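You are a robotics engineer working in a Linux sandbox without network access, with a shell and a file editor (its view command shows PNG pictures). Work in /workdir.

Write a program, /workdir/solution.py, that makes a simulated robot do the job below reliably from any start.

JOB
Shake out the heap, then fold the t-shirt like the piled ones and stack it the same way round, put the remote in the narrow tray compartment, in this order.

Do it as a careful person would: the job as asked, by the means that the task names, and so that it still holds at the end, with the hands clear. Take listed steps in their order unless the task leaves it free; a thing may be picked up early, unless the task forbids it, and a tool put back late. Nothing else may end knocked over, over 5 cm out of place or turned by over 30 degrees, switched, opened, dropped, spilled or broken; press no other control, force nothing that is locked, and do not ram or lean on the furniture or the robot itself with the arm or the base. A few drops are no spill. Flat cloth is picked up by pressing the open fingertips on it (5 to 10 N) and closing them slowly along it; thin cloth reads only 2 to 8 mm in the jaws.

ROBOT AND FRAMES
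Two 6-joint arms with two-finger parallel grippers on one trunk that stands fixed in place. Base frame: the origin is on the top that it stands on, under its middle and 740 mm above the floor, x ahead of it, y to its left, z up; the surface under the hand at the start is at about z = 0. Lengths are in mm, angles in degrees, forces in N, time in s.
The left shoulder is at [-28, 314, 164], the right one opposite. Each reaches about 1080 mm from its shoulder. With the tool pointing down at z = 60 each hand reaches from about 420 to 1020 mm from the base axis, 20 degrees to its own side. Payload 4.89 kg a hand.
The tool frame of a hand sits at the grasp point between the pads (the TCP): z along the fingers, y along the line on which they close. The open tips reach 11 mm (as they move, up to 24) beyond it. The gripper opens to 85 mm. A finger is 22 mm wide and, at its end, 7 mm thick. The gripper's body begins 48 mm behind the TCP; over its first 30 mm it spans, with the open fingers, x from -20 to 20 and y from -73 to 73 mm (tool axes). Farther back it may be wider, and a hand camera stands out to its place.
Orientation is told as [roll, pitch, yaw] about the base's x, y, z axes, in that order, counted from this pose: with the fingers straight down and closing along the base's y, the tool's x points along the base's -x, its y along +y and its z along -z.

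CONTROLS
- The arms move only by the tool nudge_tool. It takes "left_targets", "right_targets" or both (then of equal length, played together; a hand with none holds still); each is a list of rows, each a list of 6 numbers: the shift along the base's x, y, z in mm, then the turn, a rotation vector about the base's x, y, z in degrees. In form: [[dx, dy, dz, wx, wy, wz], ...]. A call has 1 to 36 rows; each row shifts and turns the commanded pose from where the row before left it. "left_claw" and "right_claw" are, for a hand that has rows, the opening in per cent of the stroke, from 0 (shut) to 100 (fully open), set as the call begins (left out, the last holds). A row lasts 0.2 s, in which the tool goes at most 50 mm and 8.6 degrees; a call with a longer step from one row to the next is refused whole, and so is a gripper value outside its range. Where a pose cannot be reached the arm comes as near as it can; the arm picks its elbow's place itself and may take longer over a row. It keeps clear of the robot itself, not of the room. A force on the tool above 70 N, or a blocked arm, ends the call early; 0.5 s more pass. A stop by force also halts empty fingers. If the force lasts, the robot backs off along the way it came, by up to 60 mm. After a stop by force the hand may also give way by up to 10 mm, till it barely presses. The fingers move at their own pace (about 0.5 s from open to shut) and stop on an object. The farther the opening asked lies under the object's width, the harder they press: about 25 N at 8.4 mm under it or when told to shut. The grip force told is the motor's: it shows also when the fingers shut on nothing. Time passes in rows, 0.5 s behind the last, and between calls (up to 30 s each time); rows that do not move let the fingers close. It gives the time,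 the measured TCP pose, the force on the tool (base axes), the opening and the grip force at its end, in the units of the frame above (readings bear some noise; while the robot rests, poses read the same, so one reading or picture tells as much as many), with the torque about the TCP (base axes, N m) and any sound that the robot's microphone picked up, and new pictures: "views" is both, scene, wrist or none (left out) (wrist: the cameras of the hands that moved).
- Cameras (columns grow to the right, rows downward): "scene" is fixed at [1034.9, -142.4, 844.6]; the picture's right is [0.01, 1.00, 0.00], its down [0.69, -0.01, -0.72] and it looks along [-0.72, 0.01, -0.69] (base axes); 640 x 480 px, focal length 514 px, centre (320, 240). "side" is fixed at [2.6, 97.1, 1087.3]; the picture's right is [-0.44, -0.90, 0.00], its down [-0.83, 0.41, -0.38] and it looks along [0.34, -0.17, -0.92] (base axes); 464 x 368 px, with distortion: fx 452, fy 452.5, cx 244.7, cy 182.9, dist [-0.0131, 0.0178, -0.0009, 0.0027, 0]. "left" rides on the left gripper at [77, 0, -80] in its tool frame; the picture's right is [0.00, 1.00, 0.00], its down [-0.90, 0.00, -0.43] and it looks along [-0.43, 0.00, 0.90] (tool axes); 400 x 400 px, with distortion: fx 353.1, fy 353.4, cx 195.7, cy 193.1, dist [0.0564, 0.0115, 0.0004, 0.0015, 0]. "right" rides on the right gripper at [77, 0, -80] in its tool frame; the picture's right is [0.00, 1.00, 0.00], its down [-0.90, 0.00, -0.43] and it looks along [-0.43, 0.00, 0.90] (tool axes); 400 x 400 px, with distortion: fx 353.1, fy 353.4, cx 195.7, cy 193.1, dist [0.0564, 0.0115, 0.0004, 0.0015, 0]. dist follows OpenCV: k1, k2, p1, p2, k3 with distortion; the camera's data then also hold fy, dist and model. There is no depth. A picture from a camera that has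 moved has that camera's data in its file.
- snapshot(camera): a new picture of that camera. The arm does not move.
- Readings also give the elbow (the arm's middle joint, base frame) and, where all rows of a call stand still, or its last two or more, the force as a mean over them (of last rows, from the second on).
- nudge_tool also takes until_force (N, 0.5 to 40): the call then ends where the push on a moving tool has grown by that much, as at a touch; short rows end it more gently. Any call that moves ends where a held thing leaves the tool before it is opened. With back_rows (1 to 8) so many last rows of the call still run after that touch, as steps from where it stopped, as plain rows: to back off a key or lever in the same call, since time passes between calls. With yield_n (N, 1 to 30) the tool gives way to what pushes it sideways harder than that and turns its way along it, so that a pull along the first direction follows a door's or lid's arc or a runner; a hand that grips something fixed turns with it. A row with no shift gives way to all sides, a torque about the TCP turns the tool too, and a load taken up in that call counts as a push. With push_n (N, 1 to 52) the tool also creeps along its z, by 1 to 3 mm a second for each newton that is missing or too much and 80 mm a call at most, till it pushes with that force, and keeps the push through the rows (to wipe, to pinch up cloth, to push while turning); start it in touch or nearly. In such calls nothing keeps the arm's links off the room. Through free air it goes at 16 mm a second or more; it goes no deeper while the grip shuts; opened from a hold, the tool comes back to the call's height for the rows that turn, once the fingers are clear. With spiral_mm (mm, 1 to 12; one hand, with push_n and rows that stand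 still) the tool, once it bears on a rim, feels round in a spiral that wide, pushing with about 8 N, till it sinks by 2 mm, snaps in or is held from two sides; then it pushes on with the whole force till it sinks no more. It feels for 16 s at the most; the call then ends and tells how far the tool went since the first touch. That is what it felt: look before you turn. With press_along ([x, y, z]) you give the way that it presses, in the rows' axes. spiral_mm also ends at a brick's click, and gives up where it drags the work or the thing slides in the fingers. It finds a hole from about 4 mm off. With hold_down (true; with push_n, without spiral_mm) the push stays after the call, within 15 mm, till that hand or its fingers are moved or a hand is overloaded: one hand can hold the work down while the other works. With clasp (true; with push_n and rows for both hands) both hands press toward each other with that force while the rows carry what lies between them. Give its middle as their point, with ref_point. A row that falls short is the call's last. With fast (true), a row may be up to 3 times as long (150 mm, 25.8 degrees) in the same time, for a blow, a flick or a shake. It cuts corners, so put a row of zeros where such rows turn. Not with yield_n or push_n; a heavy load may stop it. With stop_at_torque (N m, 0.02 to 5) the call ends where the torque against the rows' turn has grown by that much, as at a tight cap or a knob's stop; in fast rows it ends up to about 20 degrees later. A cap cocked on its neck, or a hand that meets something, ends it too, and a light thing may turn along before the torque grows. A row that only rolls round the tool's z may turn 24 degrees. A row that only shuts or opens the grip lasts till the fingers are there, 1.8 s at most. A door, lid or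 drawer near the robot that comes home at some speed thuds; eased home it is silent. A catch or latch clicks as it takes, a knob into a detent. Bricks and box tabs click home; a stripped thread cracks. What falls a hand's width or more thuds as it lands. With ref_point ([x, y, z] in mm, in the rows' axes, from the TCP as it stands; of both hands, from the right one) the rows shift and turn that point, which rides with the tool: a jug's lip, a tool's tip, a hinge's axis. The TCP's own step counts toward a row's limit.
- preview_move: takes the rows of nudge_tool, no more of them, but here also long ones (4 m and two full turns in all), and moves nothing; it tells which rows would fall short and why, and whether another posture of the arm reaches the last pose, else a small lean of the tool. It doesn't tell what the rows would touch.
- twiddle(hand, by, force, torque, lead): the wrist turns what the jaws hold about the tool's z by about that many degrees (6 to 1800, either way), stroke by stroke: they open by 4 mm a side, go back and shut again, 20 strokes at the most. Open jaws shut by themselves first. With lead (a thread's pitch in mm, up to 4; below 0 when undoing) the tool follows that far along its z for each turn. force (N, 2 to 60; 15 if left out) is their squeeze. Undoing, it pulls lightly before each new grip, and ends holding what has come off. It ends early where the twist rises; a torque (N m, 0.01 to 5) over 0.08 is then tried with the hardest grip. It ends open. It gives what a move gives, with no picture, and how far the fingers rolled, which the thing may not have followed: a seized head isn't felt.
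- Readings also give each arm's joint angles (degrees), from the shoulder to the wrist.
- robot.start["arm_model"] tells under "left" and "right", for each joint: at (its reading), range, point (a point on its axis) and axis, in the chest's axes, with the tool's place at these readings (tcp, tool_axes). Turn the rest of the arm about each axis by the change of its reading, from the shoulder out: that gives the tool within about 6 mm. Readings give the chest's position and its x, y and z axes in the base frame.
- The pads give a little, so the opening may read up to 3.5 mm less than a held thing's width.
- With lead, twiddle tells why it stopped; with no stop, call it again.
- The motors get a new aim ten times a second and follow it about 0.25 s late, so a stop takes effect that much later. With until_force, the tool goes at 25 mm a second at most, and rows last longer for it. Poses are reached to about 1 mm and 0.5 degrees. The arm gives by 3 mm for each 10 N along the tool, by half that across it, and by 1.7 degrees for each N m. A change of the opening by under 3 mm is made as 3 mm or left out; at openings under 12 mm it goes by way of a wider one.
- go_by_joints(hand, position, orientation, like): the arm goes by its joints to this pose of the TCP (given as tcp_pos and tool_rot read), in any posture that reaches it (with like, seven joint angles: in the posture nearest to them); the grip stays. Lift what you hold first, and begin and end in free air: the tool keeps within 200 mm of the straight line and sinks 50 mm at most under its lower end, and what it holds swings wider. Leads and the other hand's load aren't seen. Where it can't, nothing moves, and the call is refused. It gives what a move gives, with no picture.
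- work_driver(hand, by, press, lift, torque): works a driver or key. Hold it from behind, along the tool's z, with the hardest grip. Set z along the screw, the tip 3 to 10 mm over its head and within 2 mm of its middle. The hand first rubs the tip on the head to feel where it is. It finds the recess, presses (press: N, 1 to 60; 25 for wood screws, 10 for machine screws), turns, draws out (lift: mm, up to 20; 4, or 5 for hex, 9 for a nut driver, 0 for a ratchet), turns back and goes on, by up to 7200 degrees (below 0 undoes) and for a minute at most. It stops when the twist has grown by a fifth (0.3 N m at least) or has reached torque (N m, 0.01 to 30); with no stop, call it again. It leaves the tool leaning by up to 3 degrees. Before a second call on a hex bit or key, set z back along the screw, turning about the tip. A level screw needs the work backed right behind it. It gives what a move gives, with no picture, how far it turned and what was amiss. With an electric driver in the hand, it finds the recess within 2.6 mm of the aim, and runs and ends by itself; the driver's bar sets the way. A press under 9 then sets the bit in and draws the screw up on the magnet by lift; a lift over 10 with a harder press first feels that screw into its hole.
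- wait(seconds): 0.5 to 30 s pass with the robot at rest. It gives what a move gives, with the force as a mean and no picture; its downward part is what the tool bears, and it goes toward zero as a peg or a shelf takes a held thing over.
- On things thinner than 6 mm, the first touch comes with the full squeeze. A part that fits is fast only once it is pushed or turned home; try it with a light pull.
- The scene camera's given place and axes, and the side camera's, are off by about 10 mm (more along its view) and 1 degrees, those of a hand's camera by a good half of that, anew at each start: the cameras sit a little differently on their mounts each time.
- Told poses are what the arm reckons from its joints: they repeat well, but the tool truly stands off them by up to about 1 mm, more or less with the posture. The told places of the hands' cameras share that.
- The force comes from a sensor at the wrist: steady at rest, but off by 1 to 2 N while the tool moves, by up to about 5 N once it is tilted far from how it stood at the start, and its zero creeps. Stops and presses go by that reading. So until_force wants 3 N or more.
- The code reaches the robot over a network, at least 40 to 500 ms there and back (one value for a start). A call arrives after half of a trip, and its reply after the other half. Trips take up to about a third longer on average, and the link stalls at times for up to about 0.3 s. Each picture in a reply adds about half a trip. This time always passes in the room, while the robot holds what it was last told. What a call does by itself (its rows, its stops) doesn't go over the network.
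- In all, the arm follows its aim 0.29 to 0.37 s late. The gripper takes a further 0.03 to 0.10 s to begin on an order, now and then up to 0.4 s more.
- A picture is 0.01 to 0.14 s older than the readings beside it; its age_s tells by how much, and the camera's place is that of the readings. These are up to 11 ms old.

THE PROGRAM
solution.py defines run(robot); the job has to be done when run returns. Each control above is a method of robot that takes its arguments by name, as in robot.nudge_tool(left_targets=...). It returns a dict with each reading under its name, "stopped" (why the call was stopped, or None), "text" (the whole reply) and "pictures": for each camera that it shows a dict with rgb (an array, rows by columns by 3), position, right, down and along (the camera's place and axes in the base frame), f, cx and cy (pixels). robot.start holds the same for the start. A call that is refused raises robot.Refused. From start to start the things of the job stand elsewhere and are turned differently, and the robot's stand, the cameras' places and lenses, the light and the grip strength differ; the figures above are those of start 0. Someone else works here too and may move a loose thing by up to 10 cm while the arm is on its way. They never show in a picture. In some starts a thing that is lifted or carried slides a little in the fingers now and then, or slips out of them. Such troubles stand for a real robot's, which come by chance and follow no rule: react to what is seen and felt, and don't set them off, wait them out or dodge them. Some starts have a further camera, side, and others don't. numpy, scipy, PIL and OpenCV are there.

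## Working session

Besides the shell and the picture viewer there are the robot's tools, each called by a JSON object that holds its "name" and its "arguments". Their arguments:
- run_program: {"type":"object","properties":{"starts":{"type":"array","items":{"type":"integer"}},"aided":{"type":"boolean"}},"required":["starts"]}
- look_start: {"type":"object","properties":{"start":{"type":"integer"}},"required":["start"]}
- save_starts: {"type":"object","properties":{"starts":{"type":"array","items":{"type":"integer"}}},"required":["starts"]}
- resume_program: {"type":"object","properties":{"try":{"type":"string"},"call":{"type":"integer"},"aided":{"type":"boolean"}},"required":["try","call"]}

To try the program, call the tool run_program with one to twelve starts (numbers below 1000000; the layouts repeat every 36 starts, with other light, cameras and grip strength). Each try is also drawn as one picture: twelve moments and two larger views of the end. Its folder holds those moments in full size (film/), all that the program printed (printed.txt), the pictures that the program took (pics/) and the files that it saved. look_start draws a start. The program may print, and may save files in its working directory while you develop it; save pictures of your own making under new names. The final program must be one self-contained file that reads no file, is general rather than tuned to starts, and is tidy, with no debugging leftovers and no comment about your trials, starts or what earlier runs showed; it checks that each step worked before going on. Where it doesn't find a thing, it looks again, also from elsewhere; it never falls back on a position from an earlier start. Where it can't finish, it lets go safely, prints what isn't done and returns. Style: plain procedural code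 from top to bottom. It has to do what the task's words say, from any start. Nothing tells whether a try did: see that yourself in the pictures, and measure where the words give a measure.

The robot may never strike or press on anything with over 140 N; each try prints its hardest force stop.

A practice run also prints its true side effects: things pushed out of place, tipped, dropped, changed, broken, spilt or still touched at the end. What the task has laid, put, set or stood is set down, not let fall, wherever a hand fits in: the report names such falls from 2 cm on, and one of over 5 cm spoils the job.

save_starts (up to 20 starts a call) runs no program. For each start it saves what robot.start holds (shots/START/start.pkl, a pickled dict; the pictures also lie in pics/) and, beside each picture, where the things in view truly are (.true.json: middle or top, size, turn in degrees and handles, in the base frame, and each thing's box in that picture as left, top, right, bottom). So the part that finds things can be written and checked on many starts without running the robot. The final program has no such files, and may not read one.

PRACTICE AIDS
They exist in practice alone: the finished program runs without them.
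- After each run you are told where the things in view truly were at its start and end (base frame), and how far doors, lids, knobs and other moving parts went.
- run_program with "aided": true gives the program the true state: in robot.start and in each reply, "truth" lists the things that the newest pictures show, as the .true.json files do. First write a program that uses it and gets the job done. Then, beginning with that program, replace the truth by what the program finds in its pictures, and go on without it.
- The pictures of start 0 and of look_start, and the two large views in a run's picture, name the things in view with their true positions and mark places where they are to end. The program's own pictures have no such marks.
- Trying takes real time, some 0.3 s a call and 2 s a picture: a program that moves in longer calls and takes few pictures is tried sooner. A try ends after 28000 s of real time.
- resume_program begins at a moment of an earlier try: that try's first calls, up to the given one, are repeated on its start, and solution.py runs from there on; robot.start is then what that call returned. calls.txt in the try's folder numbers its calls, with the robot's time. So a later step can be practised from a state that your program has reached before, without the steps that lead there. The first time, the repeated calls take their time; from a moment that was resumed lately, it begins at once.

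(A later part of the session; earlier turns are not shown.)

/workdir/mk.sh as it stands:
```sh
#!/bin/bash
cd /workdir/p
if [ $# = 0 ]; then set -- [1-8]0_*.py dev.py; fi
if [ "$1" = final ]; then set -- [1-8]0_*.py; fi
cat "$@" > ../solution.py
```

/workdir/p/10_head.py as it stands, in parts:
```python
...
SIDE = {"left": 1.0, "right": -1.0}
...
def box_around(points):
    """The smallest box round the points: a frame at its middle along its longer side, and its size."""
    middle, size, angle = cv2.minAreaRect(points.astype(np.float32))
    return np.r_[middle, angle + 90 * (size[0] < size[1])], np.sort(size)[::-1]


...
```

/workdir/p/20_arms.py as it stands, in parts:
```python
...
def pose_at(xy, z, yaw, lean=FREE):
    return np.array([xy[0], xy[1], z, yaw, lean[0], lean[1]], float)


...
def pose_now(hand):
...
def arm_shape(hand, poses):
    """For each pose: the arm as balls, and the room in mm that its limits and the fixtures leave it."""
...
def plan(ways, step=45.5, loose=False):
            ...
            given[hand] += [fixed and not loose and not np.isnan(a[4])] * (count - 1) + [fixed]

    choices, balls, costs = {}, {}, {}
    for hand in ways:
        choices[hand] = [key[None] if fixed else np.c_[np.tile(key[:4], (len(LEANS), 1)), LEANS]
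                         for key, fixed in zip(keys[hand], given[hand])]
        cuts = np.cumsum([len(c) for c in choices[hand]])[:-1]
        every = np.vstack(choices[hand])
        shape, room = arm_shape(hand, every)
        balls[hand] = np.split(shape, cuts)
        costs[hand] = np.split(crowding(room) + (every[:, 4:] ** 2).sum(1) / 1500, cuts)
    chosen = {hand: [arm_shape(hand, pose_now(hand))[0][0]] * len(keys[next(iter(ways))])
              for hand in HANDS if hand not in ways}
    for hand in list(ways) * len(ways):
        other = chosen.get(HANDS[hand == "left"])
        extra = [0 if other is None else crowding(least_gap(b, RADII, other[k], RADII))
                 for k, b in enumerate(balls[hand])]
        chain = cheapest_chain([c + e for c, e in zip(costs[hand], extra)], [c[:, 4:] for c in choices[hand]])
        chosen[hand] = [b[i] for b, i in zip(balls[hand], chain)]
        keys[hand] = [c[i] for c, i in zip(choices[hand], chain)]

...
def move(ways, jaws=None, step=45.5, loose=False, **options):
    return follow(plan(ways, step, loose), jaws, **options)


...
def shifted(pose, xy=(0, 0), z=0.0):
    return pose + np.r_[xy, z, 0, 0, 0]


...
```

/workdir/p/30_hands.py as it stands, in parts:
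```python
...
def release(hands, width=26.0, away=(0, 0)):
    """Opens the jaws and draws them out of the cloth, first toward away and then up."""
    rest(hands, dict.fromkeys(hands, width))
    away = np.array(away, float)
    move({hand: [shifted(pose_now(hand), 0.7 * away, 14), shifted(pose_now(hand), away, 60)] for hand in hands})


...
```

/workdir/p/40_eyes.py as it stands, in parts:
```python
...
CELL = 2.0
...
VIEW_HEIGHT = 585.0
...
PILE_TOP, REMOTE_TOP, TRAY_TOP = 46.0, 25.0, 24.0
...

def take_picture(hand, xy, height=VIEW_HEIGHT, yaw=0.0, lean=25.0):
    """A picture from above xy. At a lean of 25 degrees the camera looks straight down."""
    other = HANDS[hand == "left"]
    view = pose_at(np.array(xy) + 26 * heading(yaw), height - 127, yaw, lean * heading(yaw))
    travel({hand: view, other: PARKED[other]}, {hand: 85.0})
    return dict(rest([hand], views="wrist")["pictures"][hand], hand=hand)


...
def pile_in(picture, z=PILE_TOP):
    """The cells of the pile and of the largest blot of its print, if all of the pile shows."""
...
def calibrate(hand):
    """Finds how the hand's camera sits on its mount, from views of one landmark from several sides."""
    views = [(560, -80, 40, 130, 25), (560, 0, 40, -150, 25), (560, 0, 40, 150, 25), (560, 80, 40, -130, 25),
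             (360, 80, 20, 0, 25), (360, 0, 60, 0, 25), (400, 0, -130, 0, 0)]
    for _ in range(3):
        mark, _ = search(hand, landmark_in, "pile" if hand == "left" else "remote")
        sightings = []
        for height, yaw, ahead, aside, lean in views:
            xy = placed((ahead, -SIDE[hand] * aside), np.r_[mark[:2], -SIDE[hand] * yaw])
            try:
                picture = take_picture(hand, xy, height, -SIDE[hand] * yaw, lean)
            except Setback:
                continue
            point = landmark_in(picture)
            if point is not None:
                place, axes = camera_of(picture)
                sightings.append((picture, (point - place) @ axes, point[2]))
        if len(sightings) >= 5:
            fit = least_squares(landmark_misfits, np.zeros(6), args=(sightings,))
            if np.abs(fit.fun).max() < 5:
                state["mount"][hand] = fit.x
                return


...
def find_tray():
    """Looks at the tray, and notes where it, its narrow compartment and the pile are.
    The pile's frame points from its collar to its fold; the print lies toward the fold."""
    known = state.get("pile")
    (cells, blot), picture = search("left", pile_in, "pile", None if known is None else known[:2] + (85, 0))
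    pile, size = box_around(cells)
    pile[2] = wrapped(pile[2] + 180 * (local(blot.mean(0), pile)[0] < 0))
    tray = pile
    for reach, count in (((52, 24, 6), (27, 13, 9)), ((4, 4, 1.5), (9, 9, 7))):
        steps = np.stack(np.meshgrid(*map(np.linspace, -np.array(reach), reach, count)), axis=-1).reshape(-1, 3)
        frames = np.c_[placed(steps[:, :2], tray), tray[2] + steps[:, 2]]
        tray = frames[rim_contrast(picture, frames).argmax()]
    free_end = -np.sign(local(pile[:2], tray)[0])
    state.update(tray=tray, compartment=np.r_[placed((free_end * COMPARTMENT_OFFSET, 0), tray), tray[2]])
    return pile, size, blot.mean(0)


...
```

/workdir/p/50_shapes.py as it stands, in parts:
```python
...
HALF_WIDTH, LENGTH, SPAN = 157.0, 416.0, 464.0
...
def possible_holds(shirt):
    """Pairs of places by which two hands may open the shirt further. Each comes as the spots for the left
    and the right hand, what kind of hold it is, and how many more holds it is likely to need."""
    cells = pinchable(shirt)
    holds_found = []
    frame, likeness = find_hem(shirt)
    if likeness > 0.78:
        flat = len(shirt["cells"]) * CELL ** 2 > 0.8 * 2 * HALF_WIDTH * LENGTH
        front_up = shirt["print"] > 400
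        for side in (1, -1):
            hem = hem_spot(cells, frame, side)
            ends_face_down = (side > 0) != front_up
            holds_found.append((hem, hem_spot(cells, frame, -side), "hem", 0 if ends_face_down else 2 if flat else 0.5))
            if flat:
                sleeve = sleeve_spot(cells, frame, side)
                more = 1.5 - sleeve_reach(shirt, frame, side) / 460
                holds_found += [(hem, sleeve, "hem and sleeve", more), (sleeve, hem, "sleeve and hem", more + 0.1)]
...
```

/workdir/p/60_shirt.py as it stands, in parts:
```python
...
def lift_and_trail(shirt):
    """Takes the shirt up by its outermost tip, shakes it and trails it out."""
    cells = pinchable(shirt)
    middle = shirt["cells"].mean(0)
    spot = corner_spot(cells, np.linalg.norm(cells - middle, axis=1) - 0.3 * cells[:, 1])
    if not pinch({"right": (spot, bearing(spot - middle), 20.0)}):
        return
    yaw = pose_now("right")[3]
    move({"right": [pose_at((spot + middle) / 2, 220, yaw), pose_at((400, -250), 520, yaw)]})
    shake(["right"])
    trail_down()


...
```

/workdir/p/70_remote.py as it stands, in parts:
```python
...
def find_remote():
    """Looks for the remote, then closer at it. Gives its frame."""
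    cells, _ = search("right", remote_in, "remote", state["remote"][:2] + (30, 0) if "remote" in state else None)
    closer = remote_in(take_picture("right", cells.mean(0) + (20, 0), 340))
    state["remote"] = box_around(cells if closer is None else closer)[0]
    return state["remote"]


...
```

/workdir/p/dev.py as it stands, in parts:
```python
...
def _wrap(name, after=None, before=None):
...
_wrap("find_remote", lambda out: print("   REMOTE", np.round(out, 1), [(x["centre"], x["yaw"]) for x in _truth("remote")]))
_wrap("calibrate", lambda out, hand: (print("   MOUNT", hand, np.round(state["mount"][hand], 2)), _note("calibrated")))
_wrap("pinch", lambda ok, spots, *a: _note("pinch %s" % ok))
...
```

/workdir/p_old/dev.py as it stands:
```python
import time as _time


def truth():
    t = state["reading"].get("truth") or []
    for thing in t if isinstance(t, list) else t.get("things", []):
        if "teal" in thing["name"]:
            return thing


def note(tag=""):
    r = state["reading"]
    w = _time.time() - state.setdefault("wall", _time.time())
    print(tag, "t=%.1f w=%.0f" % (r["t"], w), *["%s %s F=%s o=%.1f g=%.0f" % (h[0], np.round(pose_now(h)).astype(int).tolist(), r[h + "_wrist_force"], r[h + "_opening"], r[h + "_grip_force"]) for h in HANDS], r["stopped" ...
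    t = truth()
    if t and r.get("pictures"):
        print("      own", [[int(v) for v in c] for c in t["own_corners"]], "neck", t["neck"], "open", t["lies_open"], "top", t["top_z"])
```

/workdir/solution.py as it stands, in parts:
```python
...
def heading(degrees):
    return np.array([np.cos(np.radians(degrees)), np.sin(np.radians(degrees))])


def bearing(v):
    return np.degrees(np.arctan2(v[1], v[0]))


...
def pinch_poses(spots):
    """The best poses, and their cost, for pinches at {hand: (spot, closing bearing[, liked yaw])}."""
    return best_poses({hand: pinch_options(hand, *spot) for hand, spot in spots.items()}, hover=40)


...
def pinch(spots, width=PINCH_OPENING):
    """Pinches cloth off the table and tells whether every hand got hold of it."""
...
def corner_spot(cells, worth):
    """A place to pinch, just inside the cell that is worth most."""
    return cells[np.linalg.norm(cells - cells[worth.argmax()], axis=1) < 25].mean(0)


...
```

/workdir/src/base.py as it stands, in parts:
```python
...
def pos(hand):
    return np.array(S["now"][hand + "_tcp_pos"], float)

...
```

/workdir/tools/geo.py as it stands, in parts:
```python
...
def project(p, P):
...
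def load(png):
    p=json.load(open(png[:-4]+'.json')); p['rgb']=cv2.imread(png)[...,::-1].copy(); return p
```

```bash
cd /workdir && cat > tools/mock.py <<'E'
"""Mock run: kinematic robot + pictures composed from saved views."""
import sys,os,time; sys.path.insert(0,'/workdir/tools')
import dry, geo, numpy as np, cv2
from scipy.spatial.transform import Rotation
G=dry.G
def sample(p,P):
    uv=np.nan_to_num(geo.project(p,P),nan=-9).astype(np.float32)
    return cv2.remap(p['rgb'],uv[...,0],uv[...,1],cv2.INTER_LINEAR)
R='/workdir/runs/'
TR=geo.load(R+'003_start0/pics/001_left.png'); RE=geo.load(R+'012_start0/pics/103_right.png')
class Mock(dry.Robot):
    def __init__(s,start,states):
        s.states=[geo.load(R+f) for f in states]; s.k=0; s.rem=np.array([0.,0,0]); s.mount={'left':np.array([3,-4,2,.4,-.3,.5]),'right':np.array([-4,3,-3,-.5,.4,.3])}; s.grip=None
        super().__init__(start,lim=20)
    def render(s,h):
        _,_,p,Rt=G['arm_chain'](h,s.q[h])
        ax=Rt@np.array([[0,1,0],[-0.9026,0,-0.4305],[-0.4305,0,0.9026]]).T; pos=p+Rt@[77,0,-80]
        pic=dict(position=pos,right=ax[:,0],down=ax[:,1],along=ax[:,2],f=353.,fy=353.,cx=200.,cy=200.,dist=np.zeros(5))
        m=s.mount[h]; pos=pos+ax@m[:3]; ax=ax@Rotation.from_rotvec(m[3:],degrees=True).as_matrix()
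        c,r=np.meshgrid(np.arange(400),np.arange(400)); d=np.dstack([(c-200)/353,(r-200)/353,np.ones((400,400))])@ax.T
        at=lambda z: pos+d*((z-pos[2])/d[...,2:])
        im=np.zeros((400,400,3),np.uint8)+np.uint8([175,148,118]); im[at(0)[...,0]>550]=60
        P=at(24); t=sample(TR,P); k=(abs(P[...,0]-339)<190)&(abs(P[...,1]-265)<135); im[k]=t[k]
        teal=lambda t:(t[...,1].astype(float)-t[...,0])/(t[...,1].astype(float)+t[...,0]+20)>.1
        def fill(k):
            cs=cv2.findContours(k.astype(np.uint8),0,1)[0]
            return cv2.drawContours(np.zeros((400,400),np.uint8),[max(cs,key=cv2.contourArea)],-1,1,-1)>0 if cs else k
        t=sample(TR,at(46)); k=fill(teal(t)); im[k]=t[k]
        P=at(12.5); P0=P.copy(); a=np.radians(-s.rem[2]); c0=np.array([447,-530.])
        P0[...,:2]=(P[...,:2]-c0-s.rem[:2])@np.array([[np.cos(a),np.sin(a)],[-np.sin(a),np.cos(a)]])+c0
        t=sample(RE,P0); k=fill(t[...,2]<.45*t[...,0]); im[k]=t[k]
        if s.k<len(s.states):
            P=at(4); t=sample(s.states[s.k],P); k=fill(teal(t)&(P[...,1]<120)&(t[...,2]<1.3*t[...,1])); im[k]=t[k]
        pic['rgb']=im; return pic
    def nudge_tool(s,**a):
        r=super().nudge_tool(**a); p=np.array(r['right_tcp_pos'])
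        if a.get('right_claw')==0 and np.linalg.norm(p[:2]-[447,-530]-s.rem[:2])<15 and p[2]<45: s.grip=(p,r['right_tool_rot'][2],s.rem.copy())
        elif a.get('right_claw'): s.grip=None
        if s.grip: r['right_opening']=39.; s.rem=s.grip[2]+np.r_[(p-s.grip[0])[:2],r['right_tool_rot'][2]-s.grip[1]]
        r['pictures']={h:s.render(h) for h in('left','right') if a.get('views') and a.get(h+'_targets')}
        return r
if __name__=='__main__':
    os.makedirs('/tmp/mock',exist_ok=True); os.chdir('/tmp/mock')
    M={}; exec(compile(open('/workdir/solution.py').read(),'solution','exec'),M)
    r=Mock(int(sys.argv[1]),['003_start0/pics/001_right.png','005_start0/pics/026_right.png','006_start0/pics/038_right.png','010_start0/pics/055_right.png','010_start0/pics/064_right.png','010_start0/pics/073_right.png','011_start0/pics/088_right.png'])
    inner=M['release']
    def rel(*a,**k): inner(*a,**k); r.k+=1
    M['release']=rel
    M['run'](r)
E
time python3 tools/mock.py 0 2>&1 | cut -c1-220
```

```text
   MOUNT left [0. 0. 0. 0. 0. 0.]
  calibrated     c=42 t=86 w=5 | l [432, 273, 233, 0, 25, 0] F=[0, 0, 0] o=85.0 g=0 | r [450, -480, 300, 40, 0, 0] F=[0, 0, 0] o=85.0 g=0 | 
  !! call 55 {'right cabinet': (3, array([ 537., -532.,  255.]))}
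  !! call 56 {'right cabinet': (3, array([ 537., -532.,  255.]))}
   MOUNT right [-3.13  3.16 -2.94 -0.47  0.32  0.25]
  calibrated     c=58 t=118 w=7 | l [430, 330, 280, -40, 0, 0] F=[0, 0, 0] o=85.0 g=0 | r [337, -532, 273, 0, 0, 0] F=[0, 0, 0] o=85.0 g=0 | 
  !! call 61 {'right cabinet': (10, array([ 505., -532.,  235.]))}
  !! call 62 {'right cabinet': (10, array([ 505., -532.,  235.]))}
   REMOTE [ 448.5 -531.4   69.4] []
  !! call 63 {'right cabinet': (20, array([ 498., -526.,  245.]))}
   TRAY c=64 pile [312. 272.   0.] [216. 176.] print [347. 273.] tray [337.  263.9  -2.5] comp [471.9 258.1  -2.5]
      true [] []
  LOOK 1         c=66 t=131 w=8 | l [430, 330, 280, -40, 0, 0] F=[0, 0, 0] o=85.0 g=0 | r [451, -165, 458, 0, 25, 0] F=[0, 0, 0] o=85.0 g=0 | 
      area 28568 print 0
      hem (array([ 336., -116.,  240.]), 0.58) HOLD None
  pinch True     c=69 t=137 w=8 | l [430, 330, 280, -40, 0, 0] F=[0, 0, 0] o=85.0 g=0 | r [415, -286, 4, 38, 0, 0] F=[0, 0, 0] o=4.0 g=25 | 
  release        c=72 t=149 w=8 | l [430, 330, 280, -40, 0, 0] F=[0, 0, 0] o=85.0 g=0 | r [330, 20, 12, 38, 13, 0] F=[0, 0, 0] o=4.0 g=25 | 
  LOOK 2         c=76 t=156 w=9 | l [430, 330, 280, -40, 0, 0] F=[0, 0, 0] o=85.0 g=0 | r [451, -165, 458, 0, 25, 0] F=[0, 0, 0] o=85.0 g=0 | 
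      area 39996 print 1052
      hem (array([ 356., -448.,   84.]), 0.81) HOLD ('hem', [199, -430], [524, -415])
  pinch True     c=80 t=166 w=9 | l [197, -436, 9, 78, 10, 44] F=[0, 0, 0] o=4.0 g=25 | r [525, -421, 3, 93, -1, 12] F=[0, 0, 0] o=4.0 g=25 | 
  slack 316      c=81 t=171 w=10 | l [470, 32, 450, -15, 0, 0] F=[0, 0, 0] o=4.0 g=25 | r [470, -284, 450, 0, 0, 0] F=[0, 0, 0] o=4.0 g=25 | 
  taut 320       c=83 t=174 w=10 | l [470, 34, 450, -15, 0, 0] F=[0, 0, 0] o=4.0 g=25 | r [470, -286, 450, 0, 0, 0] F=[0, 0, 0] o=4.0 g=25 | 
  release        c=85 t=182 w=10 | l [180, 34, 7, -15, 0, 0] F=[0, 0, 0] o=4.0 g=25 | r [180, -286, 7, 0, 13, 23] F=[0, 0, 0] o=4.0 g=25 | 
  !! call 87 {'right wall': (3, array([ 175., -277.,   89.]))}
  LOOK 3         c=89 t=189 w=10 | l [430, 330, 280, -40, 0, 0] F=[0, 0, 0] o=30.0 g=0 | r [451, -165, 458, 0, 25, 0] F=[0, 0, 0] o=85.0 g=0 | 
      area 122884 print 5272
      hem (array([348.,  36., 268.]), 0.99) HOLD ('hem', [197, 33], [490, 19])
  pinch True     c=93 t=198 w=12 | l [197, 33, 1, 87, 0, 0] F=[0, 0, 0] o=4.0 g=25 | r [490, 19, 1, 87, 0, 0] F=[0, 0, 0] o=4.0 g=25 | 
  slack 281      c=94 t=203 w=12 | l [470, 15, 450, 0, 0, 0] F=[0, 0, 0] o=4.0 g=25 | r [470, -267, 450, 0, 0, 0] F=[0, 0, 0] o=4.0 g=25 | 
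  taut 285       c=96 t=206 w=12 | l [470, 17, 450, 0, 0, 0] F=[0, 0, 0] o=4.0 g=25 | r [470, -269, 450, 0, 0, 0] F=[0, 0, 0] o=4.0 g=25 | 
  release        c=98 t=214 w=12 | l [180, 17, 7, 0, 13, 0] F=[0, 0, 0] o=4.0 g=25 | r [180, -269, 7, 0, 0, 23] F=[0, 0, 0] o=4.0 g=25 | 
Setback in folding and stacking the shirt: the arms have no room for a move
  let go         c=99 t=215 w=12 | l [180, 17, 7, 0, 13, 0] F=[0, 0, 0] o=30.0 g=0 | r [180, -269, 7, 0, 0, 23] F=[0, 0, 0] o=30.0 g=0 | 
l last):
  File "solution", line 1045, in run
  File "solution", line 1034, in do_shirt
  File "solution", line 823, in shake_out
  File "solution", line 803, in shake_and_lay
  File "/workdir/tools/mock.py", line 47, in rel
    def rel(*a,**k): inner(*a,**k); r.k+=1
                     ~~~~~^^^^^^^^
  File "solution", line 1084, in outer
  File "solution", line 385, in release
  File "solution", line 277, in move
  File "solution", line 268, in follow
Setback: the arms have no room for a move

  !! call 101 {'right wall': (-16, array([ 180., -260.,   89.]))}
  !! call 102 {'right wall': (-8, array([ 183., -260.,  103.]))}
  LOOK 4         c=103 t=222 w=13 | l [430, 330, 280, -40, 0, 0] F=[0, 0, 0] o=37.0 g=0 | r [451, -165, 458, 0, 25, 0] F=[0, 0, 0] o=85.0 g=0 | 
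      area 122916 print 5276
      hem (array([348.,  36., 268.]), 0.99) HOLD ('hem', [197, 33], [490, 19])
  pinch True     c=107 t=232 w=14 | l [197, 33, 1, 87, 0, 0] F=[0, 0, 0] o=4.0 g=25 | r [490, 19, 1, 87, 0, 0] F=[0, 0, 0] o=4.0 g=25 | 
  slack 281      c=108 t=236 w=14 | l [470, 15, 450, 0, 0, 0] F=[0, 0, 0] o=4.0 g=25 | r [470, -267, 450, 0, 0, 0] F=[0, 0, 0] o=4.0 g=25 | 
  taut 285       c=110 t=240 w=14 | l [470, 17, 450, 0, 0, 0] F=[0, 0, 0] o=4.0 g=25 | r [470, -269, 450, 0, 0, 0] F=[0, 0, 0] o=4.0 g=25 | 
  release        c=112 t=248 w=14 | l [180, 17, 7, 0, 13, 0] F=[0, 0, 0] o=4.0 g=25 | r [180, -269, 7, 0, 0, 23] F=[0, 0, 0] o=4.0 g=25 | 
Setback in folding and stacking the shirt: the arms have no room for a move
  let go         c=113 t=249 w=14 | l [180, 17, 7, 0, 13, 0] F=[0, 0, 0] o=30.0 g=0 | r [180, -269, 7, 0, 0, 23] F=[0, 0, 0] o=30.0 g=0 | 
l last):
  File "solution", line 1045, in run
  File "solution", line 1034, in do_shirt
  File "solution", line 823, in shake_out
  File "solution", line 803, in shake_and_lay
  File "/workdir/tools/mock.py", line 47, in rel
    def rel(*a,**k): inner(*a,**k); r.k+=1
                     ~~~~~^^^^^^^^
  File "solution", line 1084, in outer
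  File "solution", line 385, in release
  File "solution", line 277, in move
  File "solution", line 268, in follow
Setback: the arms have no room for a move

  !! call 115 {'right wall': (-16, array([ 180., -260.,   89.]))}
  !! call 116 {'right wall': (-8, array([ 183., -260.,  103.]))}
  LOOK 5         c=117 t=255 w=15 | l [430, 330, 280, -40, 0, 0] F=[0, 0, 0] o=37.0 g=0 | r [451, -165, 458, 0, 25, 0] F=[0, 0, 0] o=85.0 g=0 | 
      area 122916 print 5280
      hem (array([348.,  36., 268.]), 0.99) HOLD ('hem', [197, 33], [490, 19])
  pinch True     c=121 t=265 w=16 | l [197, 33, 1, 87, 0, 0] F=[0, 0, 0] o=4.0 g=25 | r [490, 19, 1, 87, 0, 0] F=[0, 0, 0] o=4.0 g=25 | 
  slack 281      c=122 t=270 w=17 | l [470, 15, 450, 0, 0, 0] F=[0, 0, 0] o=4.0 g=25 | r [470, -267, 450, 0, 0, 0] F=[0, 0, 0] o=4.0 g=25 | 
  taut 285       c=124 t=273 w=17 | l [470, 17, 450, 0, 0, 0] F=[0, 0, 0] o=4.0 g=25 | r [470, -268, 450, 0, 0, 0] F=[0, 0, 0] o=4.0 g=25 | 
  release        c=126 t=281 w=17 | l [180, 17, 7, 0, 13, 0] F=[0, 0, 0] o=4.0 g=25 | r [180, -269, 7, 0, 0, 23] F=[0, 0, 0] o=4.0 g=25 | 
Setback in folding and stacking the shirt: the arms have no room for a move
  let go         c=127 t=282 w=17 | l [180, 17, 7, 0, 13, 0] F=[0, 0, 0] o=30.0 g=0 | r [180, -269, 7, 0, 0, 23] F=[0, 0, 0] o=30.0 g=0 | 
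l last):
  File "solution", line 1045, in run
  File "solution", line 1034, in do_shirt
  File "solution", line 823, in shake_out
  File "solution", line 803, in shake_and_lay
  File "/workdir/tools/mock.py", line 47, in rel
    def rel(*a,**k): inner(*a,**k); r.k+=1
                     ~~~~~^^^^^^^^
  File "solution", line 1084, in outer
  File "solution", line 385, in release
  File "solution", line 277, in move
  File "solution", line 268, in follow
Setback: the arms have no room for a move

  !! call 129 {'right wall': (-16, array([ 180., -259.,   89.]))}
  !! call 130 {'right wall': (-8, array([ 183., -260.,  103.]))}
  LOOK 6         c=131 t=289 w=17 | l [430, 330, 280, -40, 0, 0] F=[0, 0, 0] o=37.0 g=0 | r [451, -165, 458, 0, 25, 0] F=[0, 0, 0] o=85.0 g=0 | 
      area 122952 print 5276
      hem (array([348.,  36., 268.]), 0.99) HOLD ('hem', [197, 33], [490, 19])
  pinch True     c=135 t=298 w=18 | l [197, 33, 1, 87, 0, 0] F=[0, 0, 0] o=4.0 g=25 | r [490, 19, 1, 87, 0, 0] F=[0, 0, 0] o=4.0 g=25 | 
  slack 281      c=136 t=303 w=19 | l [470, 15, 450, 0, 0, 0] F=[0, 0, 0] o=4.0 g=25 | r [470, -267, 450, 0, 0, 0] F=[0, 0, 0] o=4.0 g=25 | 
  taut 285       c=138 t=306 w=19 | l [470, 17, 450, 0, 0, 0] F=[0, 0, 0] o=4.0 g=25 | r [470, -269, 450, 0, 0, 0] F=[0, 0, 0] o=4.0 g=25 | 
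  release        c=140 t=314 w=19 | l [180, 17, 7, 0, 13, 0] F=[0, 0, 0] o=4.0 g=25 | r [180, -269, 7, 0, 0, 23] F=[0, 0, 0] o=4.0 g=25 | 
Setback in folding and stacking the shirt: the arms have no room for a move
  let go         c=141 t=315 w=19 | l [180, 17, 7, 0, 13, 0] F=[0, 0, 0] o=30.0 g=0 | r [180, -269, 7, 0, 0, 23] F=[0, 0, 0] o=30.0 g=0 | 
l last):
  File "solution", line 1045, in run
  File "solution", line 1034, in do_shirt
  File "solution", line 823, in shake_out
  File "solution", line 803, in shake_and_lay
  File "/workdir/tools/mock.py", line 47, in rel
    def rel(*a,**k): inner(*a,**k); r.k+=1
                     ~~~~~^^^^^^^^
  File "solution", line 1084, in outer
  File "solution", line 385, in release
  File "solution", line 277, in move
  File "solution", line 268, in follow
Setback: the arms have no room for a move

  !! call 143 {'right wall': (-16, array([ 180., -260.,   89.]))}
  !! call 144 {'right wall': (-8, array([ 183., -260.,  103.]))}
  LOOK 7         c=145 t=322 w=19 | l [430, 330, 280, -40, 0, 0] F=[0, 0, 0] o=37.0 g=0 | r [451, -165, 458, 0, 25, 0] F=[0, 0, 0] o=85.0 g=0 | 
      area 122908 print 5272
      hem (array([348.,  36., 268.]), 0.99) HOLD ('hem', [197, 33], [490, 19])
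  pinch True     c=149 t=331 w=21 | l [197, 33, 1, 87, 0, 0] F=[0, 0, 0] o=4.0 g=25 | r [490, 19, 1, 87, 0, 0] F=[0, 0, 0] o=4.0 g=25 | 
  slack 281      c=150 t=336 w=21 | l [470, 15, 450, 0, 0, 0] F=[0, 0, 0] o=4.0 g=25 | r [470, -267, 450, 0, 0, 0] F=[0, 0, 0] o=4.0 g=25 | 
  taut 285       c=152 t=339 w=21 | l [470, 17, 450, 0, 0, 0] F=[0, 0, 0] o=4.0 g=25 | r [470, -269, 450, 0, 0, 0] F=[0, 0, 0] o=4.0 g=25 | 
  release        c=154 t=347 w=21 | l [180, 17, 7, 0, 13, 0] F=[0, 0, 0] o=4.0 g=25 | r [180, -269, 7, 0, 0, 23] F=[0, 0, 0] o=4.0 g=25 | 
Setback in folding and stacking the shirt: the arms have no room for a move
  let go         c=155 t=348 w=21 | l [180, 17, 7, 0, 13, 0] F=[0, 0, 0] o=30.0 g=0 | r [180, -269, 7, 0, 0, 23] F=[0, 0, 0] o=30.0 g=0 | 
l last):
  File "solution", line 1045, in run
  File "solution", line 1034, in do_shirt
  File "solution", line 823, in shake_out
  File "solution", line 803, in shake_and_lay
  File "/workdir/tools/mock.py", line 47, in rel
    def rel(*a,**k): inner(*a,**k); r.k+=1
                     ~~~~~^^^^^^^^
  File "solution", line 1084, in outer
  File "solution", line 385, in release
  File "solution", line 277, in move
  File "solution", line 268, in follow
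Setback: the arms have no room for a move

  !! call 157 {'right wall': (-16, array([ 180., -260.,   89.]))}
  !! call 158 {'right wall': (-8, array([ 183., -260.,  103.]))}
  LOOK 8         c=159 t=355 w=22 | l [430, 330, 280, -40, 0, 0] F=[0, 0, 0] o=37.0 g=0 | r [451, -165, 458, 0, 25, 0] F=[0, 0, 0] o=85.0 g=0 | 
      area 122908 print 5280
      hem (array([352.,  32., 268.]), 0.99) HOLD ('hem', [197, 33], [490, 19])
  pinch True     c=163 t=364 w=23 | l [197, 33, 1, 87, 0, 0] F=[0, 0, 0] o=4.0 g=25 | r [490, 19, 1, 87, 0, 0] F=[0, 0, 0] o=4.0 g=25 | 
  slack 281      c=164 t=369 w=23 | l [470, 15, 450, 0, 0, 0] F=[0, 0, 0] o=4.0 g=25 | r [470, -267, 450, 0, 0, 0] F=[0, 0, 0] o=4.0 g=25 | 
  taut 285       c=166 t=372 w=23 | l [470, 17, 450, 0, 0, 0] F=[0, 0, 0] o=4.0 g=25 | r [470, -269, 450, 0, 0, 0] F=[0, 0, 0] o=4.0 g=25 | 
  release        c=168 t=380 w=23 | l [180, 17, 7, 0, 13, 0] F=[0, 0, 0] o=4.0 g=25 | r [180, -269, 7, 0, 0, 23] F=[0, 0, 0] o=4.0 g=25 | 
Setback in folding and stacking the shirt: the arms have no room for a move
  let go         c=169 t=381 w=23 | l [180, 17, 7, 0, 13, 0] F=[0, 0, 0] o=30.0 g=0 | r [180, -269, 7, 0, 0, 23] F=[0, 0, 0] o=30.0 g=0 | 
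l last):
  File "solution", line 1045, in run
  File "solution", line 1034, in do_shirt
  File "solution", line 823, in shake_out
  File "solution", line 803, in shake_and_lay
  File "/workdir/tools/mock.py", line 47, in rel
    def rel(*a,**k): inner(*a,**k); r.k+=1
                     ~~~~~^^^^^^^^
  File "solution", line 1084, in outer
  File "solution", line 385, in release
  File "solution", line 277, in move
  File "solution", line 268, in follow
Setback: the arms have no room for a move

  !! call 171 {'right wall': (-16, array([ 180., -260.,   89.]))}
  !! call 172 {'right wall': (-8, array([ 183., -260.,  103.]))}
  LOOK 9         c=173 t=388 w=24 | l [430, 330, 280, -40, 0, 0] F=[0, 0, 0] o=37.0 g=0 | r [451, -165, 458, 0, 25, 0] F=[0, 0, 0] o=85.0 g=0 | 
      area 122936 print 5276
      hem (array([348.,  36., 268.]), 0.99) HOLD ('hem', [197, 33], [490, 19])
  pinch True     c=177 t=398 w=25 | l [197, 33, 1, 87, 0, 0] F=[0, 0, 0] o=4.0 g=25 | r [490, 19, 1, 87, 0, 0] F=[0, 0, 0] o=4.0 g=25 | 
  slack 281      c=178 t=402 w=26 | l [470, 15, 450, 0, 0, 0] F=[0, 0, 0] o=4.0 g=25 | r [470, -267, 450, 0, 0, 0] F=[0, 0, 0] o=4.0 g=25 | 
  taut 285       c=180 t=406 w=26 | l [470, 17, 450, 0, 0, 0] F=[0, 0, 0] o=4.0 g=25 | r [470, -269, 450, 0, 0, 0] F=[0, 0, 0] o=4.0 g=25 | 
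  release        c=182 t=414 w=26 | l [180, 17, 7, 0, 13, 0] F=[0, 0, 0] o=4.0 g=25 | r [180, -269, 7, 0, 0, 23] F=[0, 0, 0] o=4.0 g=25 | 
Setback in folding and stacking the shirt: the arms have no room for a move
  let go         c=183 t=415 w=26 | l [180, 17, 7, 0, 13, 0] F=[0, 0, 0] o=30.0 g=0 | r [180, -269, 7, 0, 0, 23] F=[0, 0, 0] o=30.0 g=0 | 
l last):
  File "solution", line 1045, in run
  File "solution", line 1034, in do_shirt
  File "solution", line 823, in shake_out
  File "solution", line 803, in shake_and_lay
  File "/workdir/tools/mock.py", line 47, in rel
    def rel(*a,**k): inner(*a,**k); r.k+=1
                     ~~~~~^^^^^^^^
  File "solution", line 1084, in outer
  File "solution", line 385, in release
  File "solution", line 277, in move
  File "solution", line 268, in follow
Setback: the arms have no room for a move

  !! call 185 {'right wall': (-16, array([ 180., -260.,   89.]))}
  !! call 186 {'right wall': (-8, array([ 183., -260.,  104.]))}
  LOOK 10        c=187 t=421 w=26 | l [430, 330, 280, -40, 0, 0] F=[0, 0, 0] o=37.0 g=0 | r [451, -165, 458, 0, 25, 0] F=[0, 0, 0] o=85.0 g=0 | 
      area 122936 print 5276
      hem (array([348.,  36., 268.]), 0.99) HOLD ('hem', [198, 33], [490, 19])
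  pinch True     c=191 t=431 w=28 | l [198, 33, 1, 87, 0, 0] F=[0, 0, 0] o=4.0 g=25 | r [490, 19, 1, 87, 0, 0] F=[0, 0, 0] o=4.0 g=25 | 
  slack 281      c=192 t=436 w=28 | l [470, 14, 450, 0, 0, 0] F=[0, 0, 0] o=4.0 g=25 | r [470, -266, 450, 0, 0, 0] F=[0, 0, 0] o=4.0 g=25 | 
  taut 285       c=194 t=439 w=28 | l [470, 16, 450, 0, 0, 0] F=[0, 0, 0] o=4.0 g=25 | r [470, -268, 450, 0, 0, 0] F=[0, 0, 0] o=4.0 g=25 | 
  release        c=196 t=447 w=28 | l [180, 16, 7, 0, 13, 0] F=[0, 0, 0] o=4.0 g=25 | r [180, -269, 7, 0, 0, 23] F=[0, 0, 0] o=4.0 g=25 | 
Setback in folding and stacking the shirt: the arms have no room for a move
  let go         c=197 t=448 w=28 | l [180, 16, 7, 0, 13, 0] F=[0, 0, 0] o=30.0 g=0 | r [180, -269, 7, 0, 0, 23] F=[0, 0, 0] o=30.0 g=0 | 
l last):
  File "solution", line 1045, in run
  File "solution", line 1034, in do_shirt
  File "solution", line 823, in shake_out
  File "solution", line 803, in shake_and_lay
  File "/workdir/tools/mock.py", line 47, in rel
    def rel(*a,**k): inner(*a,**k); r.k+=1
                     ~~~~~^^^^^^^^
  File "solution", line 1084, in outer
  File "solution", line 385, in release
  File "solution", line 277, in move
  File "solution", line 268, in follow
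Setback: the arms have no room for a move

  !! call 199 {'right wall': (-16, array([ 180., -259.,   89.]))}
  !! call 200 {'right wall': (-8, array([ 183., -259.,  104.]))}
Not done: folding and stacking the shirt, putting the remote in the tray
  end            c=200 t=454 w=29 | l [430, 330, 280, -40, 0, 0] F=[0, 0, 0] o=37.0 g=0 | r [450, -480, 300, 40, 0, 0] F=[0, 0, 0] o=37.0 g=0 | 
real	0m29.771s
user	0m27.538s
sys	0m1.476s
```

```bash
cd /workdir && python3 - <<'E'
def sub(f,a,b,n=1):
    s=open(f).read(); assert s.count(a)>=1,(f,a); open(f,'w').write(s.replace(a,b))
sub('p/20_arms.py','''        shape, room = arm_shape(hand, every)
''','''        shape, room = arm_shape(hand, every)
        low = every[:, 2] < 40
        if low.any():
            room[low] = np.minimum(room[low], arm_shape(hand, shifted(every[low], z=60))[1])
''')
sub('p/30_hands.py','''    move({hand: [shifted(pose_now(hand), 0.7 * away, 14), shifted(pose_now(hand), away, 60)] for hand in hands})
''','''    poses = {hand: pose_now(hand) for hand in hands}
    move({hand: [shifted(pose, 0.7 * away, 14), pose_at(pose[:2] + away, pose[2] + 60, pose[3])]
          for hand, pose in poses.items()})
''')
sub('p/40_eyes.py','(360, 80, 20, 0, 25), (360, 0, 60, 0, 25)','(390, 80, 20, 0, 25), (390, 0, 40, 0, 25)')
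sub('p/70_remote.py','(20, 0), 340','(10, 0), 390')
sub('p/50_shapes.py','''    if likeness > 0.78:
        flat = len(shirt["cells"]) * CELL ** 2 > 0.8 * 2 * HALF_WIDTH * LENGTH
''','''    spread = len(shirt["cells"]) * CELL ** 2 / (2 * HALF_WIDTH * LENGTH)
    if likeness > 0.78 and spread > 0.45:
        flat = spread > 0.8
''')
sub('p/dev.py','''_wrap("calibrate",''','''_wrap("least_squares", lambda fit, f, *a, **k: print("      calib n=%d max %.1f" % (len(k["args"][0]), np.abs(fit.fun).max()), np.round(fit.fun[:-6] * 0.7, 1)) if f is landmark_misfits else None)
_wrap("calibrate",''')
E
./mk.sh; timeout 100 python3 tools/mock.py 0 2>&1 | cut -c1-200 | head -70
```

```text
   MOUNT left [0. 0. 0. 0. 0. 0.]
  calibrated     c=42 t=86 w=5 | l [412, 273, 263, 0, 25, 0] F=[0, 0, 0] o=85.0 g=0 | r [450, -480, 300, 40, 0, 0] F=[0, 0, 0] o=85.0 g=0 | 
      calib n=7 max 0.9 [ 0.1 -0.  -0.1 -0.1  0.  -0.1  0.2 -0.  -0.2  0.   0.1  0.2 -0.1  0.1]
   MOUNT right [-2.82  3.32 -2.86 -0.45  0.29  0.25]
  calibrated     c=58 t=118 w=7 | l [430, 330, 280, -40, 0, 0] F=[0, 0, 0] o=85.0 g=0 | r [337, -532, 273, 0, 0, 0] F=[0, 0, 0] o=85.0 g=0 | 
   REMOTE [ 448.5 -531.6   69.2] []
   TRAY c=64 pile [312. 272.   0.] [216. 176.] print [347. 273.] tray [337.  263.9  -2.5] comp [471.9 258.1  -2.5]
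      true [] []
  LOOK 1         c=66 t=131 w=8 | l [430, 330, 280, -40, 0, 0] F=[0, 0, 0] o=85.0 g=0 | r [451, -165, 458, 0, 25, 0] F=[0, 0, 0] o=85.0 g=0 | 
      area 28532 print 0
      hem (array([ 336., -116.,  240.]), 0.58) HOLD None
  pinch True     c=69 t=137 w=9 | l [430, 330, 280, -40, 0, 0] F=[0, 0, 0] o=85.0 g=0 | r [415, -286, 4, 38, 0, 0] F=[0, 0, 0] o=4.0 g=25 | 
  release        c=72 t=149 w=9 | l [430, 330, 280, -40, 0, 0] F=[0, 0, 0] o=85.0 g=0 | r [330, 20, 12, 38, 13, 0] F=[0, 0, 0] o=4.0 g=25 | 
  LOOK 2         c=76 t=156 w=9 | l [430, 330, 280, -40, 0, 0] F=[0, 0, 0] o=85.0 g=0 | r [451, -165, 458, 0, 25, 0] F=[0, 0, 0] o=85.0 g=0 | 
      area 40040 print 1052
      hem (array([ 356., -448.,   84.]), 0.81) HOLD None
Setback in folding and stacking the shirt: the arms have no room for a move
  let go         c=76 t=156 w=10 | l [430, 330, 280, -40, 0, 0] F=[0, 0, 0] o=85.0 g=0 | r [451, -165, 458, 0, 25, 0] F=[0, 0, 0] o=85.0 g=0 | 
Traceback (most recent call last):
  File "solution", line 1051, in run
  File "solution", line 1040, in do_shirt
  File "solution", line 827, in shake_out
  File "solution", line 772, in lift_and_trail
  File "solution", line 1090, in outer
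  File "solution", line 366, in pinch
  File "solution", line 328, in travel
  File "solution", line 271, in follow
Setback: the arms have no room for a move

  LOOK 3         c=80 t=160 w=11 | l [430, 330, 280, -40, 0, 0] F=[0, 0, 0] o=85.0 g=0 | r [451, -165, 458, 0, 25, 0] F=[0, 0, 0] o=85.0 g=0 | 
      area 40040 print 1052
      hem (array([ 356., -448.,   84.]), 0.81) HOLD None
Setback in folding and stacking the shirt: the arms have no room for a move
  let go         c=80 t=160 w=12 | l [430, 330, 280, -40, 0, 0] F=[0, 0, 0] o=85.0 g=0 | r [451, -165, 458, 0, 25, 0] F=[0, 0, 0] o=85.0 g=0 | 
Traceback (most recent call last):
  File "solution", line 1051, in run
  File "solution", line 1040, in do_shirt
  File "solution", line 827, in shake_out
  File "solution", line 772, in lift_and_trail
  File "solution", line 1090, in outer
  File "solution", line 366, in pinch
  File "solution", line 328, in travel
  File "solution", line 271, in follow
Setback: the arms have no room for a move

  LOOK 4         c=84 t=164 w=12 | l [430, 330, 280, -40, 0, 0] F=[0, 0, 0] o=85.0 g=0 | r [451, -165, 458, 0, 25, 0] F=[0, 0, 0] o=85.0 g=0 | 
      area 40040 print 1052
      hem (array([ 356., -448.,   84.]), 0.81) HOLD None
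Setback in folding and stacking the shirt: the arms have no room for a move
  let go         c=84 t=164 w=13 | l [430, 330, 280, -40, 0, 0] F=[0, 0, 0] o=85.0 g=0 | r [451, -165, 458, 0, 25, 0] F=[0, 0, 0] o=85.0 g=0 | 
Traceback (most recent call last):
  File "solution", line 1051, in run
  File "solution", line 1040, in do_shirt
  File "solution", line 827, in shake_out
  File "solution", line 772, in lift_and_trail
  File "solution", line 1090, in outer
  File "solution", line 366, in pinch
  File "solution", line 328, in travel
  File "solution", line 271, in follow
Setback: the arms have no room for a move

  LOOK 5         c=88 t=168 w=13 | l [430, 330, 280, -40, 0, 0] F=[0, 0, 0] o=85.0 g=0 | r [451, -165, 458, 0, 25, 0] F=[0, 0, 0] o=85.0 g=0 | 
      area 40040 print 1052
      hem (array([ 356., -448.,   84.]), 0.81) HOLD None
Setback in folding and stacking the shirt: the arms have no room for a move
  let go         c=88 t=168 w=14 | l [430, 330, 280, -40, 0, 0] F=[0, 0, 0] o=85.0 g=0 | r [451, -165, 458, 0, 25, 0] F=[0, 0, 0] o=85.0 g=0 | 
Traceback (most recent call last):
  File "solution", line 1051, in run
  File "solution", line 1040, in do_shirt
  File "solution", line 827, in shake_out
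```

```bash
cd /workdir && python3 - <<'E'
def sub(f,a,b,n=1):
    s=open(f).read(); assert s.count(a)>=1,(f,a); open(f,'w').write(s.replace(a,b))
sub('p/60_shirt.py','''    spot = corner_spot(cells, np.linalg.norm(cells - middle, axis=1) - 0.3 * cells[:, 1])
    if not pinch({"right": (spot, bearing(spot - middle), 20.0)}):
        return
    yaw = pose_now("right")[3]
    move({"right": [pose_at((spot + middle) / 2, 220, yaw), pose_at((400, -250), 520, yaw)]})
''','''    best = np.inf, None
    for angle in range(0, 360, 30):
        spot = corner_spot(cells, cells @ heading(angle))
        for turn in (0, -40, 40, 90):
            spots = {"right": (spot, bearing(spot - middle) + turn, 20.0)}
            cost = 2 * pinch_poses(spots)[1] + abs(turn) / 6 - np.linalg.norm(spot - middle) + 0.3 * spot[1]
            if cost < best[0]:
                best = cost, spots
    if not pinch(best[1]):
        return
    here = pose_now("right")
    move({"right": [pose_at((here[:2] + middle) / 2, 220, here[3]), pose_at((400, -250), 520, here[3])]})
''')
E
./mk.sh; cat > /tmp/t.py <<'E'
import sys; sys.path.insert(0,'/workdir/tools')
import mock, numpy as np, mont
M={}; exec(compile(open('/workdir/solution.py').read(),'solution','exec'),M)
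r=mock.Mock(0,['003_start0/pics/001_right.png'])
M['state'].update({"robot": r, "reading": r.start, "shut": dict.fromkeys(M['HANDS'], False), "mount": {h: np.zeros(6) for h in M['HANDS']}})
ims=[]
li=M['landmark_in']
def l(p):
    o=li(p); print(np.round(p['position']),o); ims.append(p['rgb'][...,::-1].copy()); return o
M['landmark_in']=l
tp=M['take_picture']
def t(*a):
    try: return tp(*a)
    except M['Setback'] as e: print(a,e); raise
M['take_picture']=t
M['calibrate']('left')
E
python3 /tmp/t.py | head -9
```

```text
[390. 260. 585.] [346.53543307 273.27244094  46.        ]
[482. 290. 560.] None
[387. 423. 560.] [347.93385827 272.80944882  46.        ]
[387. 123. 560.] [348.30683919 268.11460259  46.        ]
[482. 256. 560.] None
[350. 253. 390.] [339.21486268 266.71082391  46.        ]
[387. 273. 390.] [345.51486698 272.40688576  46.        ]
('left', array([216.53543307, 273.27244094]), 400, -0.0, 0) the arms have no room for a move
[390. 260. 585.] [346.53543307 273.27244094  46.        ]
```

```bash
cd /workdir && python3 - <<'E'
def sub(f,a,b,n=1):
    s=open(f).read(); assert s.count(a)>=1,(f,a); open(f,'w').write(s.replace(a,b))
sub('p/40_eyes.py','''    views = [(560, -80, 40, 130, 25), (560, 0, 40, -150, 25), (560, 0, 40, 150, 25), (560, 80, 40, -130, 25),
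             (390, 80, 20, 0, 25), (390, 0, 40, 0, 25), (400, 0, -130, 0, 0)]
''','''    views = [(570, -80, 30, 70), (570, 0, 40, -150), (570, 0, 40, 150), (570, 80, 30, -70), (410, 80, 10, 10), (400, 0, 10, 0)]
''')
sub('p/40_eyes.py','ahead, aside, lean in views','ahead, aside in views')
sub('p/40_eyes.py','-SIDE[hand] * yaw, lean)','-SIDE[hand] * yaw)')
sub('p/40_eyes.py','''def take_picture(hand, xy, height=VIEW_HEIGHT, yaw=0.0, lean=25.0):
    """A picture from above xy. At a lean of 25 degrees the camera looks straight down."""''','''def take_picture(hand, xy, height=VIEW_HEIGHT, yaw=0.0):
    """A picture from above xy. The tool leans so that its camera looks straight down."""''')
sub('p/40_eyes.py','yaw, lean * heading(yaw))','yaw, 25 * heading(yaw))')
sub('p/40_eyes.py','if len(sightings) >= 5:','if len(sightings) >= 4:')
sub('p/40_eyes.py','''    pile, size = box_around(cells)
''','''    pile, size = box_around(pile_in(picture, PILE_TOP - 12)[0])
''')
sub('p/40_eyes.py','(cells, blot), picture = search','(_, blot), picture = search')
E
./mk.sh; timeout 200 python3 tools/mock.py 0 2>&1 | sed -E 's/F=\[[^]]*\]//g' | cut -c1-170 | head -70
```

```text
      calib n=6 max 2.5 [-0.5  0.4 -0.7 -0.7 -0.  -1.   1.3 -1.2 -1.   1.8  0.9  0.7]
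   MOUNT left [-2.36  1.53 -5.58  1.21  0.2   0.18]
  calibrated     c=14 t=29 w=2 | l [383, 273, 273, 0, 25, 0]  o=85.0 g=0 | r [450, -480, 300, 40, 0, 0]  o=85.0 g=0 | 
      calib n=6 max 1.0 [ 0.  -0.  -0.1 -0.2  0.   0.   0.2 -0.1 -0.2  0.1  0.   0.3]
   MOUNT right [-2.87  2.83 -2.54 -0.51  0.29  0.27]
  calibrated     c=28 t=57 w=3 | l [430, 330, 280, -40, 0, 0]  o=85.0 g=0 | r [477, -532, 273, 0, 25, 0]  o=85.0 g=0 | 
   REMOTE [ 448.4 -531.5   69.4] []
   TRAY c=34 pile [299. 272.   0.] [226. 184.] print [336. 273.] tray [328.9 266.9  -3. ] comp [463.8 259.8  -3. ]
      true [] []
  LOOK 1         c=36 t=70 w=4 | l [430, 330, 280, -40, 0, 0]  o=85.0 g=0 | r [451, -165, 458, 0, 25, 0]  o=85.0 g=0 | 
      area 28520 print 0
      hem (array([ 336., -116.,  240.]), 0.58) HOLD None
  pinch True     c=39 t=76 w=5 | l [430, 330, 280, -40, 0, 0]  o=85.0 g=0 | r [416, -285, 4, 39, 0, 0]  o=4.0 g=25 | 
  release        c=42 t=88 w=5 | l [430, 330, 280, -40, 0, 0]  o=85.0 g=0 | r [330, 20, 12, 39, 13, 0]  o=4.0 g=25 | 
  LOOK 2         c=46 t=95 w=5 | l [430, 330, 280, -40, 0, 0]  o=85.0 g=0 | r [451, -165, 458, 0, 25, 0]  o=85.0 g=0 | 
      area 39936 print 1052
      hem (array([ 356., -448.,   84.]), 0.81) HOLD None
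  pinch True     c=49 t=101 w=6 | l [430, 330, 280, -40, 0, 0]  o=85.0 g=0 | r [195, -435, 10, 49, 23, 26]  o=4.0 g=25 | 
  release        c=52 t=114 w=7 | l [430, 330, 280, -40, 0, 0]  o=85.0 g=0 | r [330, 20, 12, 49, 13, 0]  o=4.0 g=25 | 
  LOOK 3         c=56 t=120 w=7 | l [430, 330, 280, -40, 0, 0]  o=85.0 g=0 | r [451, -165, 458, 0, 25, 0]  o=85.0 g=0 | 
      area 122720 print 5280
      hem (array([352.,  32., 268.]), 0.99) HOLD ('hem', [197, 33], [490, 19])
  pinch True     c=60 t=130 w=8 | l [197, 33, 1, 87, 0, 0]  o=4.0 g=25 | r [490, 19, 1, 87, 0, 0]  o=4.0 g=25 | 
  slack 281      c=61 t=135 w=8 | l [470, 16, 450, 0, 0, 0]  o=4.0 g=25 | r [470, -265, 450, 0, 0, 0]  o=4.0 g=25 | 
  taut 285       c=63 t=138 w=8 | l [470, 18, 450, 0, 0, 0]  o=4.0 g=25 | r [470, -267, 450, 0, 0, 0]  o=4.0 g=25 | 
  release        c=65 t=146 w=8 | l [180, 18, 7, 0, 13, 0]  o=4.0 g=25 | r [180, -267, 7, 0, 33, 11]  o=4.0 g=25 | 
  LOOK 4         c=69 t=152 w=8 | l [430, 330, 280, -40, 0, 0]  o=30.0 g=0 | r [451, -165, 458, 0, 25, 0]  o=85.0 g=0 | 
      area 121052 print 0
      body [ 136.2 -155.   353.1] misfit 2.9
   FOLD SIDE 1
  pinch True     c=73 t=160 w=9 | l [463, 34, 1, -7, 0, 0]  o=4.0 g=25 | r [196, -17, 3, -7, 12, -1]  o=4.0 g=25 | 
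  release        c=74 t=164 w=9 | l [431, -223, 11, -7, 0, 0]  o=4.0 g=25 | r [182, -132, 11, -7, 7, 11]  o=4.0 g=25 | 
  LOOK 5         c=78 t=171 w=9 | l [430, 330, 280, -40, 0, 0]  o=22.0 g=0 | r [451, -165, 458, 0, 25, 0]  o=85.0 g=0 | 
      area 90328 print 0
      body [ 136.6 -138.9  351.8] misfit 1.5
   FOLD SIDE -1
  pinch True     c=82 t=182 w=10 | l [150, -286, 7, -188, 35, -5]  o=4.0 g=25 | r [407, -371, 9, 7, 45, 5]  o=4.0 g=25 | 
  release        c=83 t=185 w=11 | l [166, -172, 11, -188, 7, 11]  o=4.0 g=25 | r [433, -184, 11, 7, 6, 11]  o=4.0 g=25 | 
  LOOK 6         c=87 t=194 w=11 | l [430, 330, 280, -40, 0, 0]  o=22.0 g=0 | r [451, -165, 458, 0, 25, 0]  o=85.0 g=0 | 
      area 65804 print 0
      strip [ 543.4 -213.   352.1] size [394. 183.]
  !! call 88 {'right wall': (13, array([ 163., -222.,   98.])), 'arms': (12, array([196., -90.,  80.]))}
  !! call 89 {'arms': (19, array([196., -90.,  32.]))}
  !! call 90 {'arms': (19, array([196., -90.,  27.]))}
  !! call 91 {'arms': (19, array([196., -90.,  26.]))}
  pinch True     c=91 t=203 w=11 | l [190, -105, 9, 67, 18, 41]  o=4.0 g=25 | r [159, -230, 5, 97, -3, 24]  o=4.0 g=25 | 
  release        c=92 t=209 w=12 | l [450, -141, 36, 67, 37, 15]  o=4.0 g=25 | r [445, -270, 36, 97, 32, -25]  o=4.0 g=25 | 
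   TRAY c=96 pile [299. 272.   0.] [226. 184.] print [336. 273.] tray [328.9 265.9  -3. ] comp [463.7 258.8  -3. ]
      true [] []
  LOOK 7         c=98 t=219 w=12 | l [430, 330, 280, -40, 0, 0]  o=85.0 g=0 | r [451, -165, 458, 0, 25, 0]  o=85.0 g=0 | 
      area 35240 print 0
      strip [ 535.5 -208.3  351.7] size [208. 186.]
  pinch True     c=102 t=229 w=12 | l [357, -121, 5, 82, 3, 24]  o=4.0 g=25 | r [335, -241, 5, 97, 3, -24]  o=4.0 g=25 | 
  release        c=104 t=237 w=13 | l [387, 335, 56, 90, 20, 11]  o=4.0 g=25 | r [383, 209, 56, 105, -13, -23]  o=4.0 g=25 | 
   TRAY c=108 pile [299. 272.   0.] [226. 184.] print [336. 273.] tray [328.9 265.9  -3. ] comp [463.7 258.8  -3. ]
      true [] []
   REMOTE [ 448.3 -531.5   69.4] []
  release        c=115 t=258 w=14 | l [430, 330, 280, -40, 0, 0]  o=85.0 g=0 | r [448, -531, 30, 70, 0, 0]  o=4.0 g=25 | 
Setback in putting the remote in the tray: the arms have no room for a move
  let go         c=117 t=260 w=14 | l [430, 330, 280, -40, 0, 0]  o=85.0 g=0 | r [448, -531, 90, 69, -13, 0]  o=62.0 g=0 | 
Traceback (most recent call last):
  File "solution", line 1057, in run
  File "solution", line 1011, in put_remote_away
  File "solution", line 998, in remote_in_place
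  File "solution", line 1096, in outer
  File "solution", line 443, in take_picture
  File "solution", line 328, in travel
  File "solution", line 271, in follow
Setback: the arms have no room for a move
```

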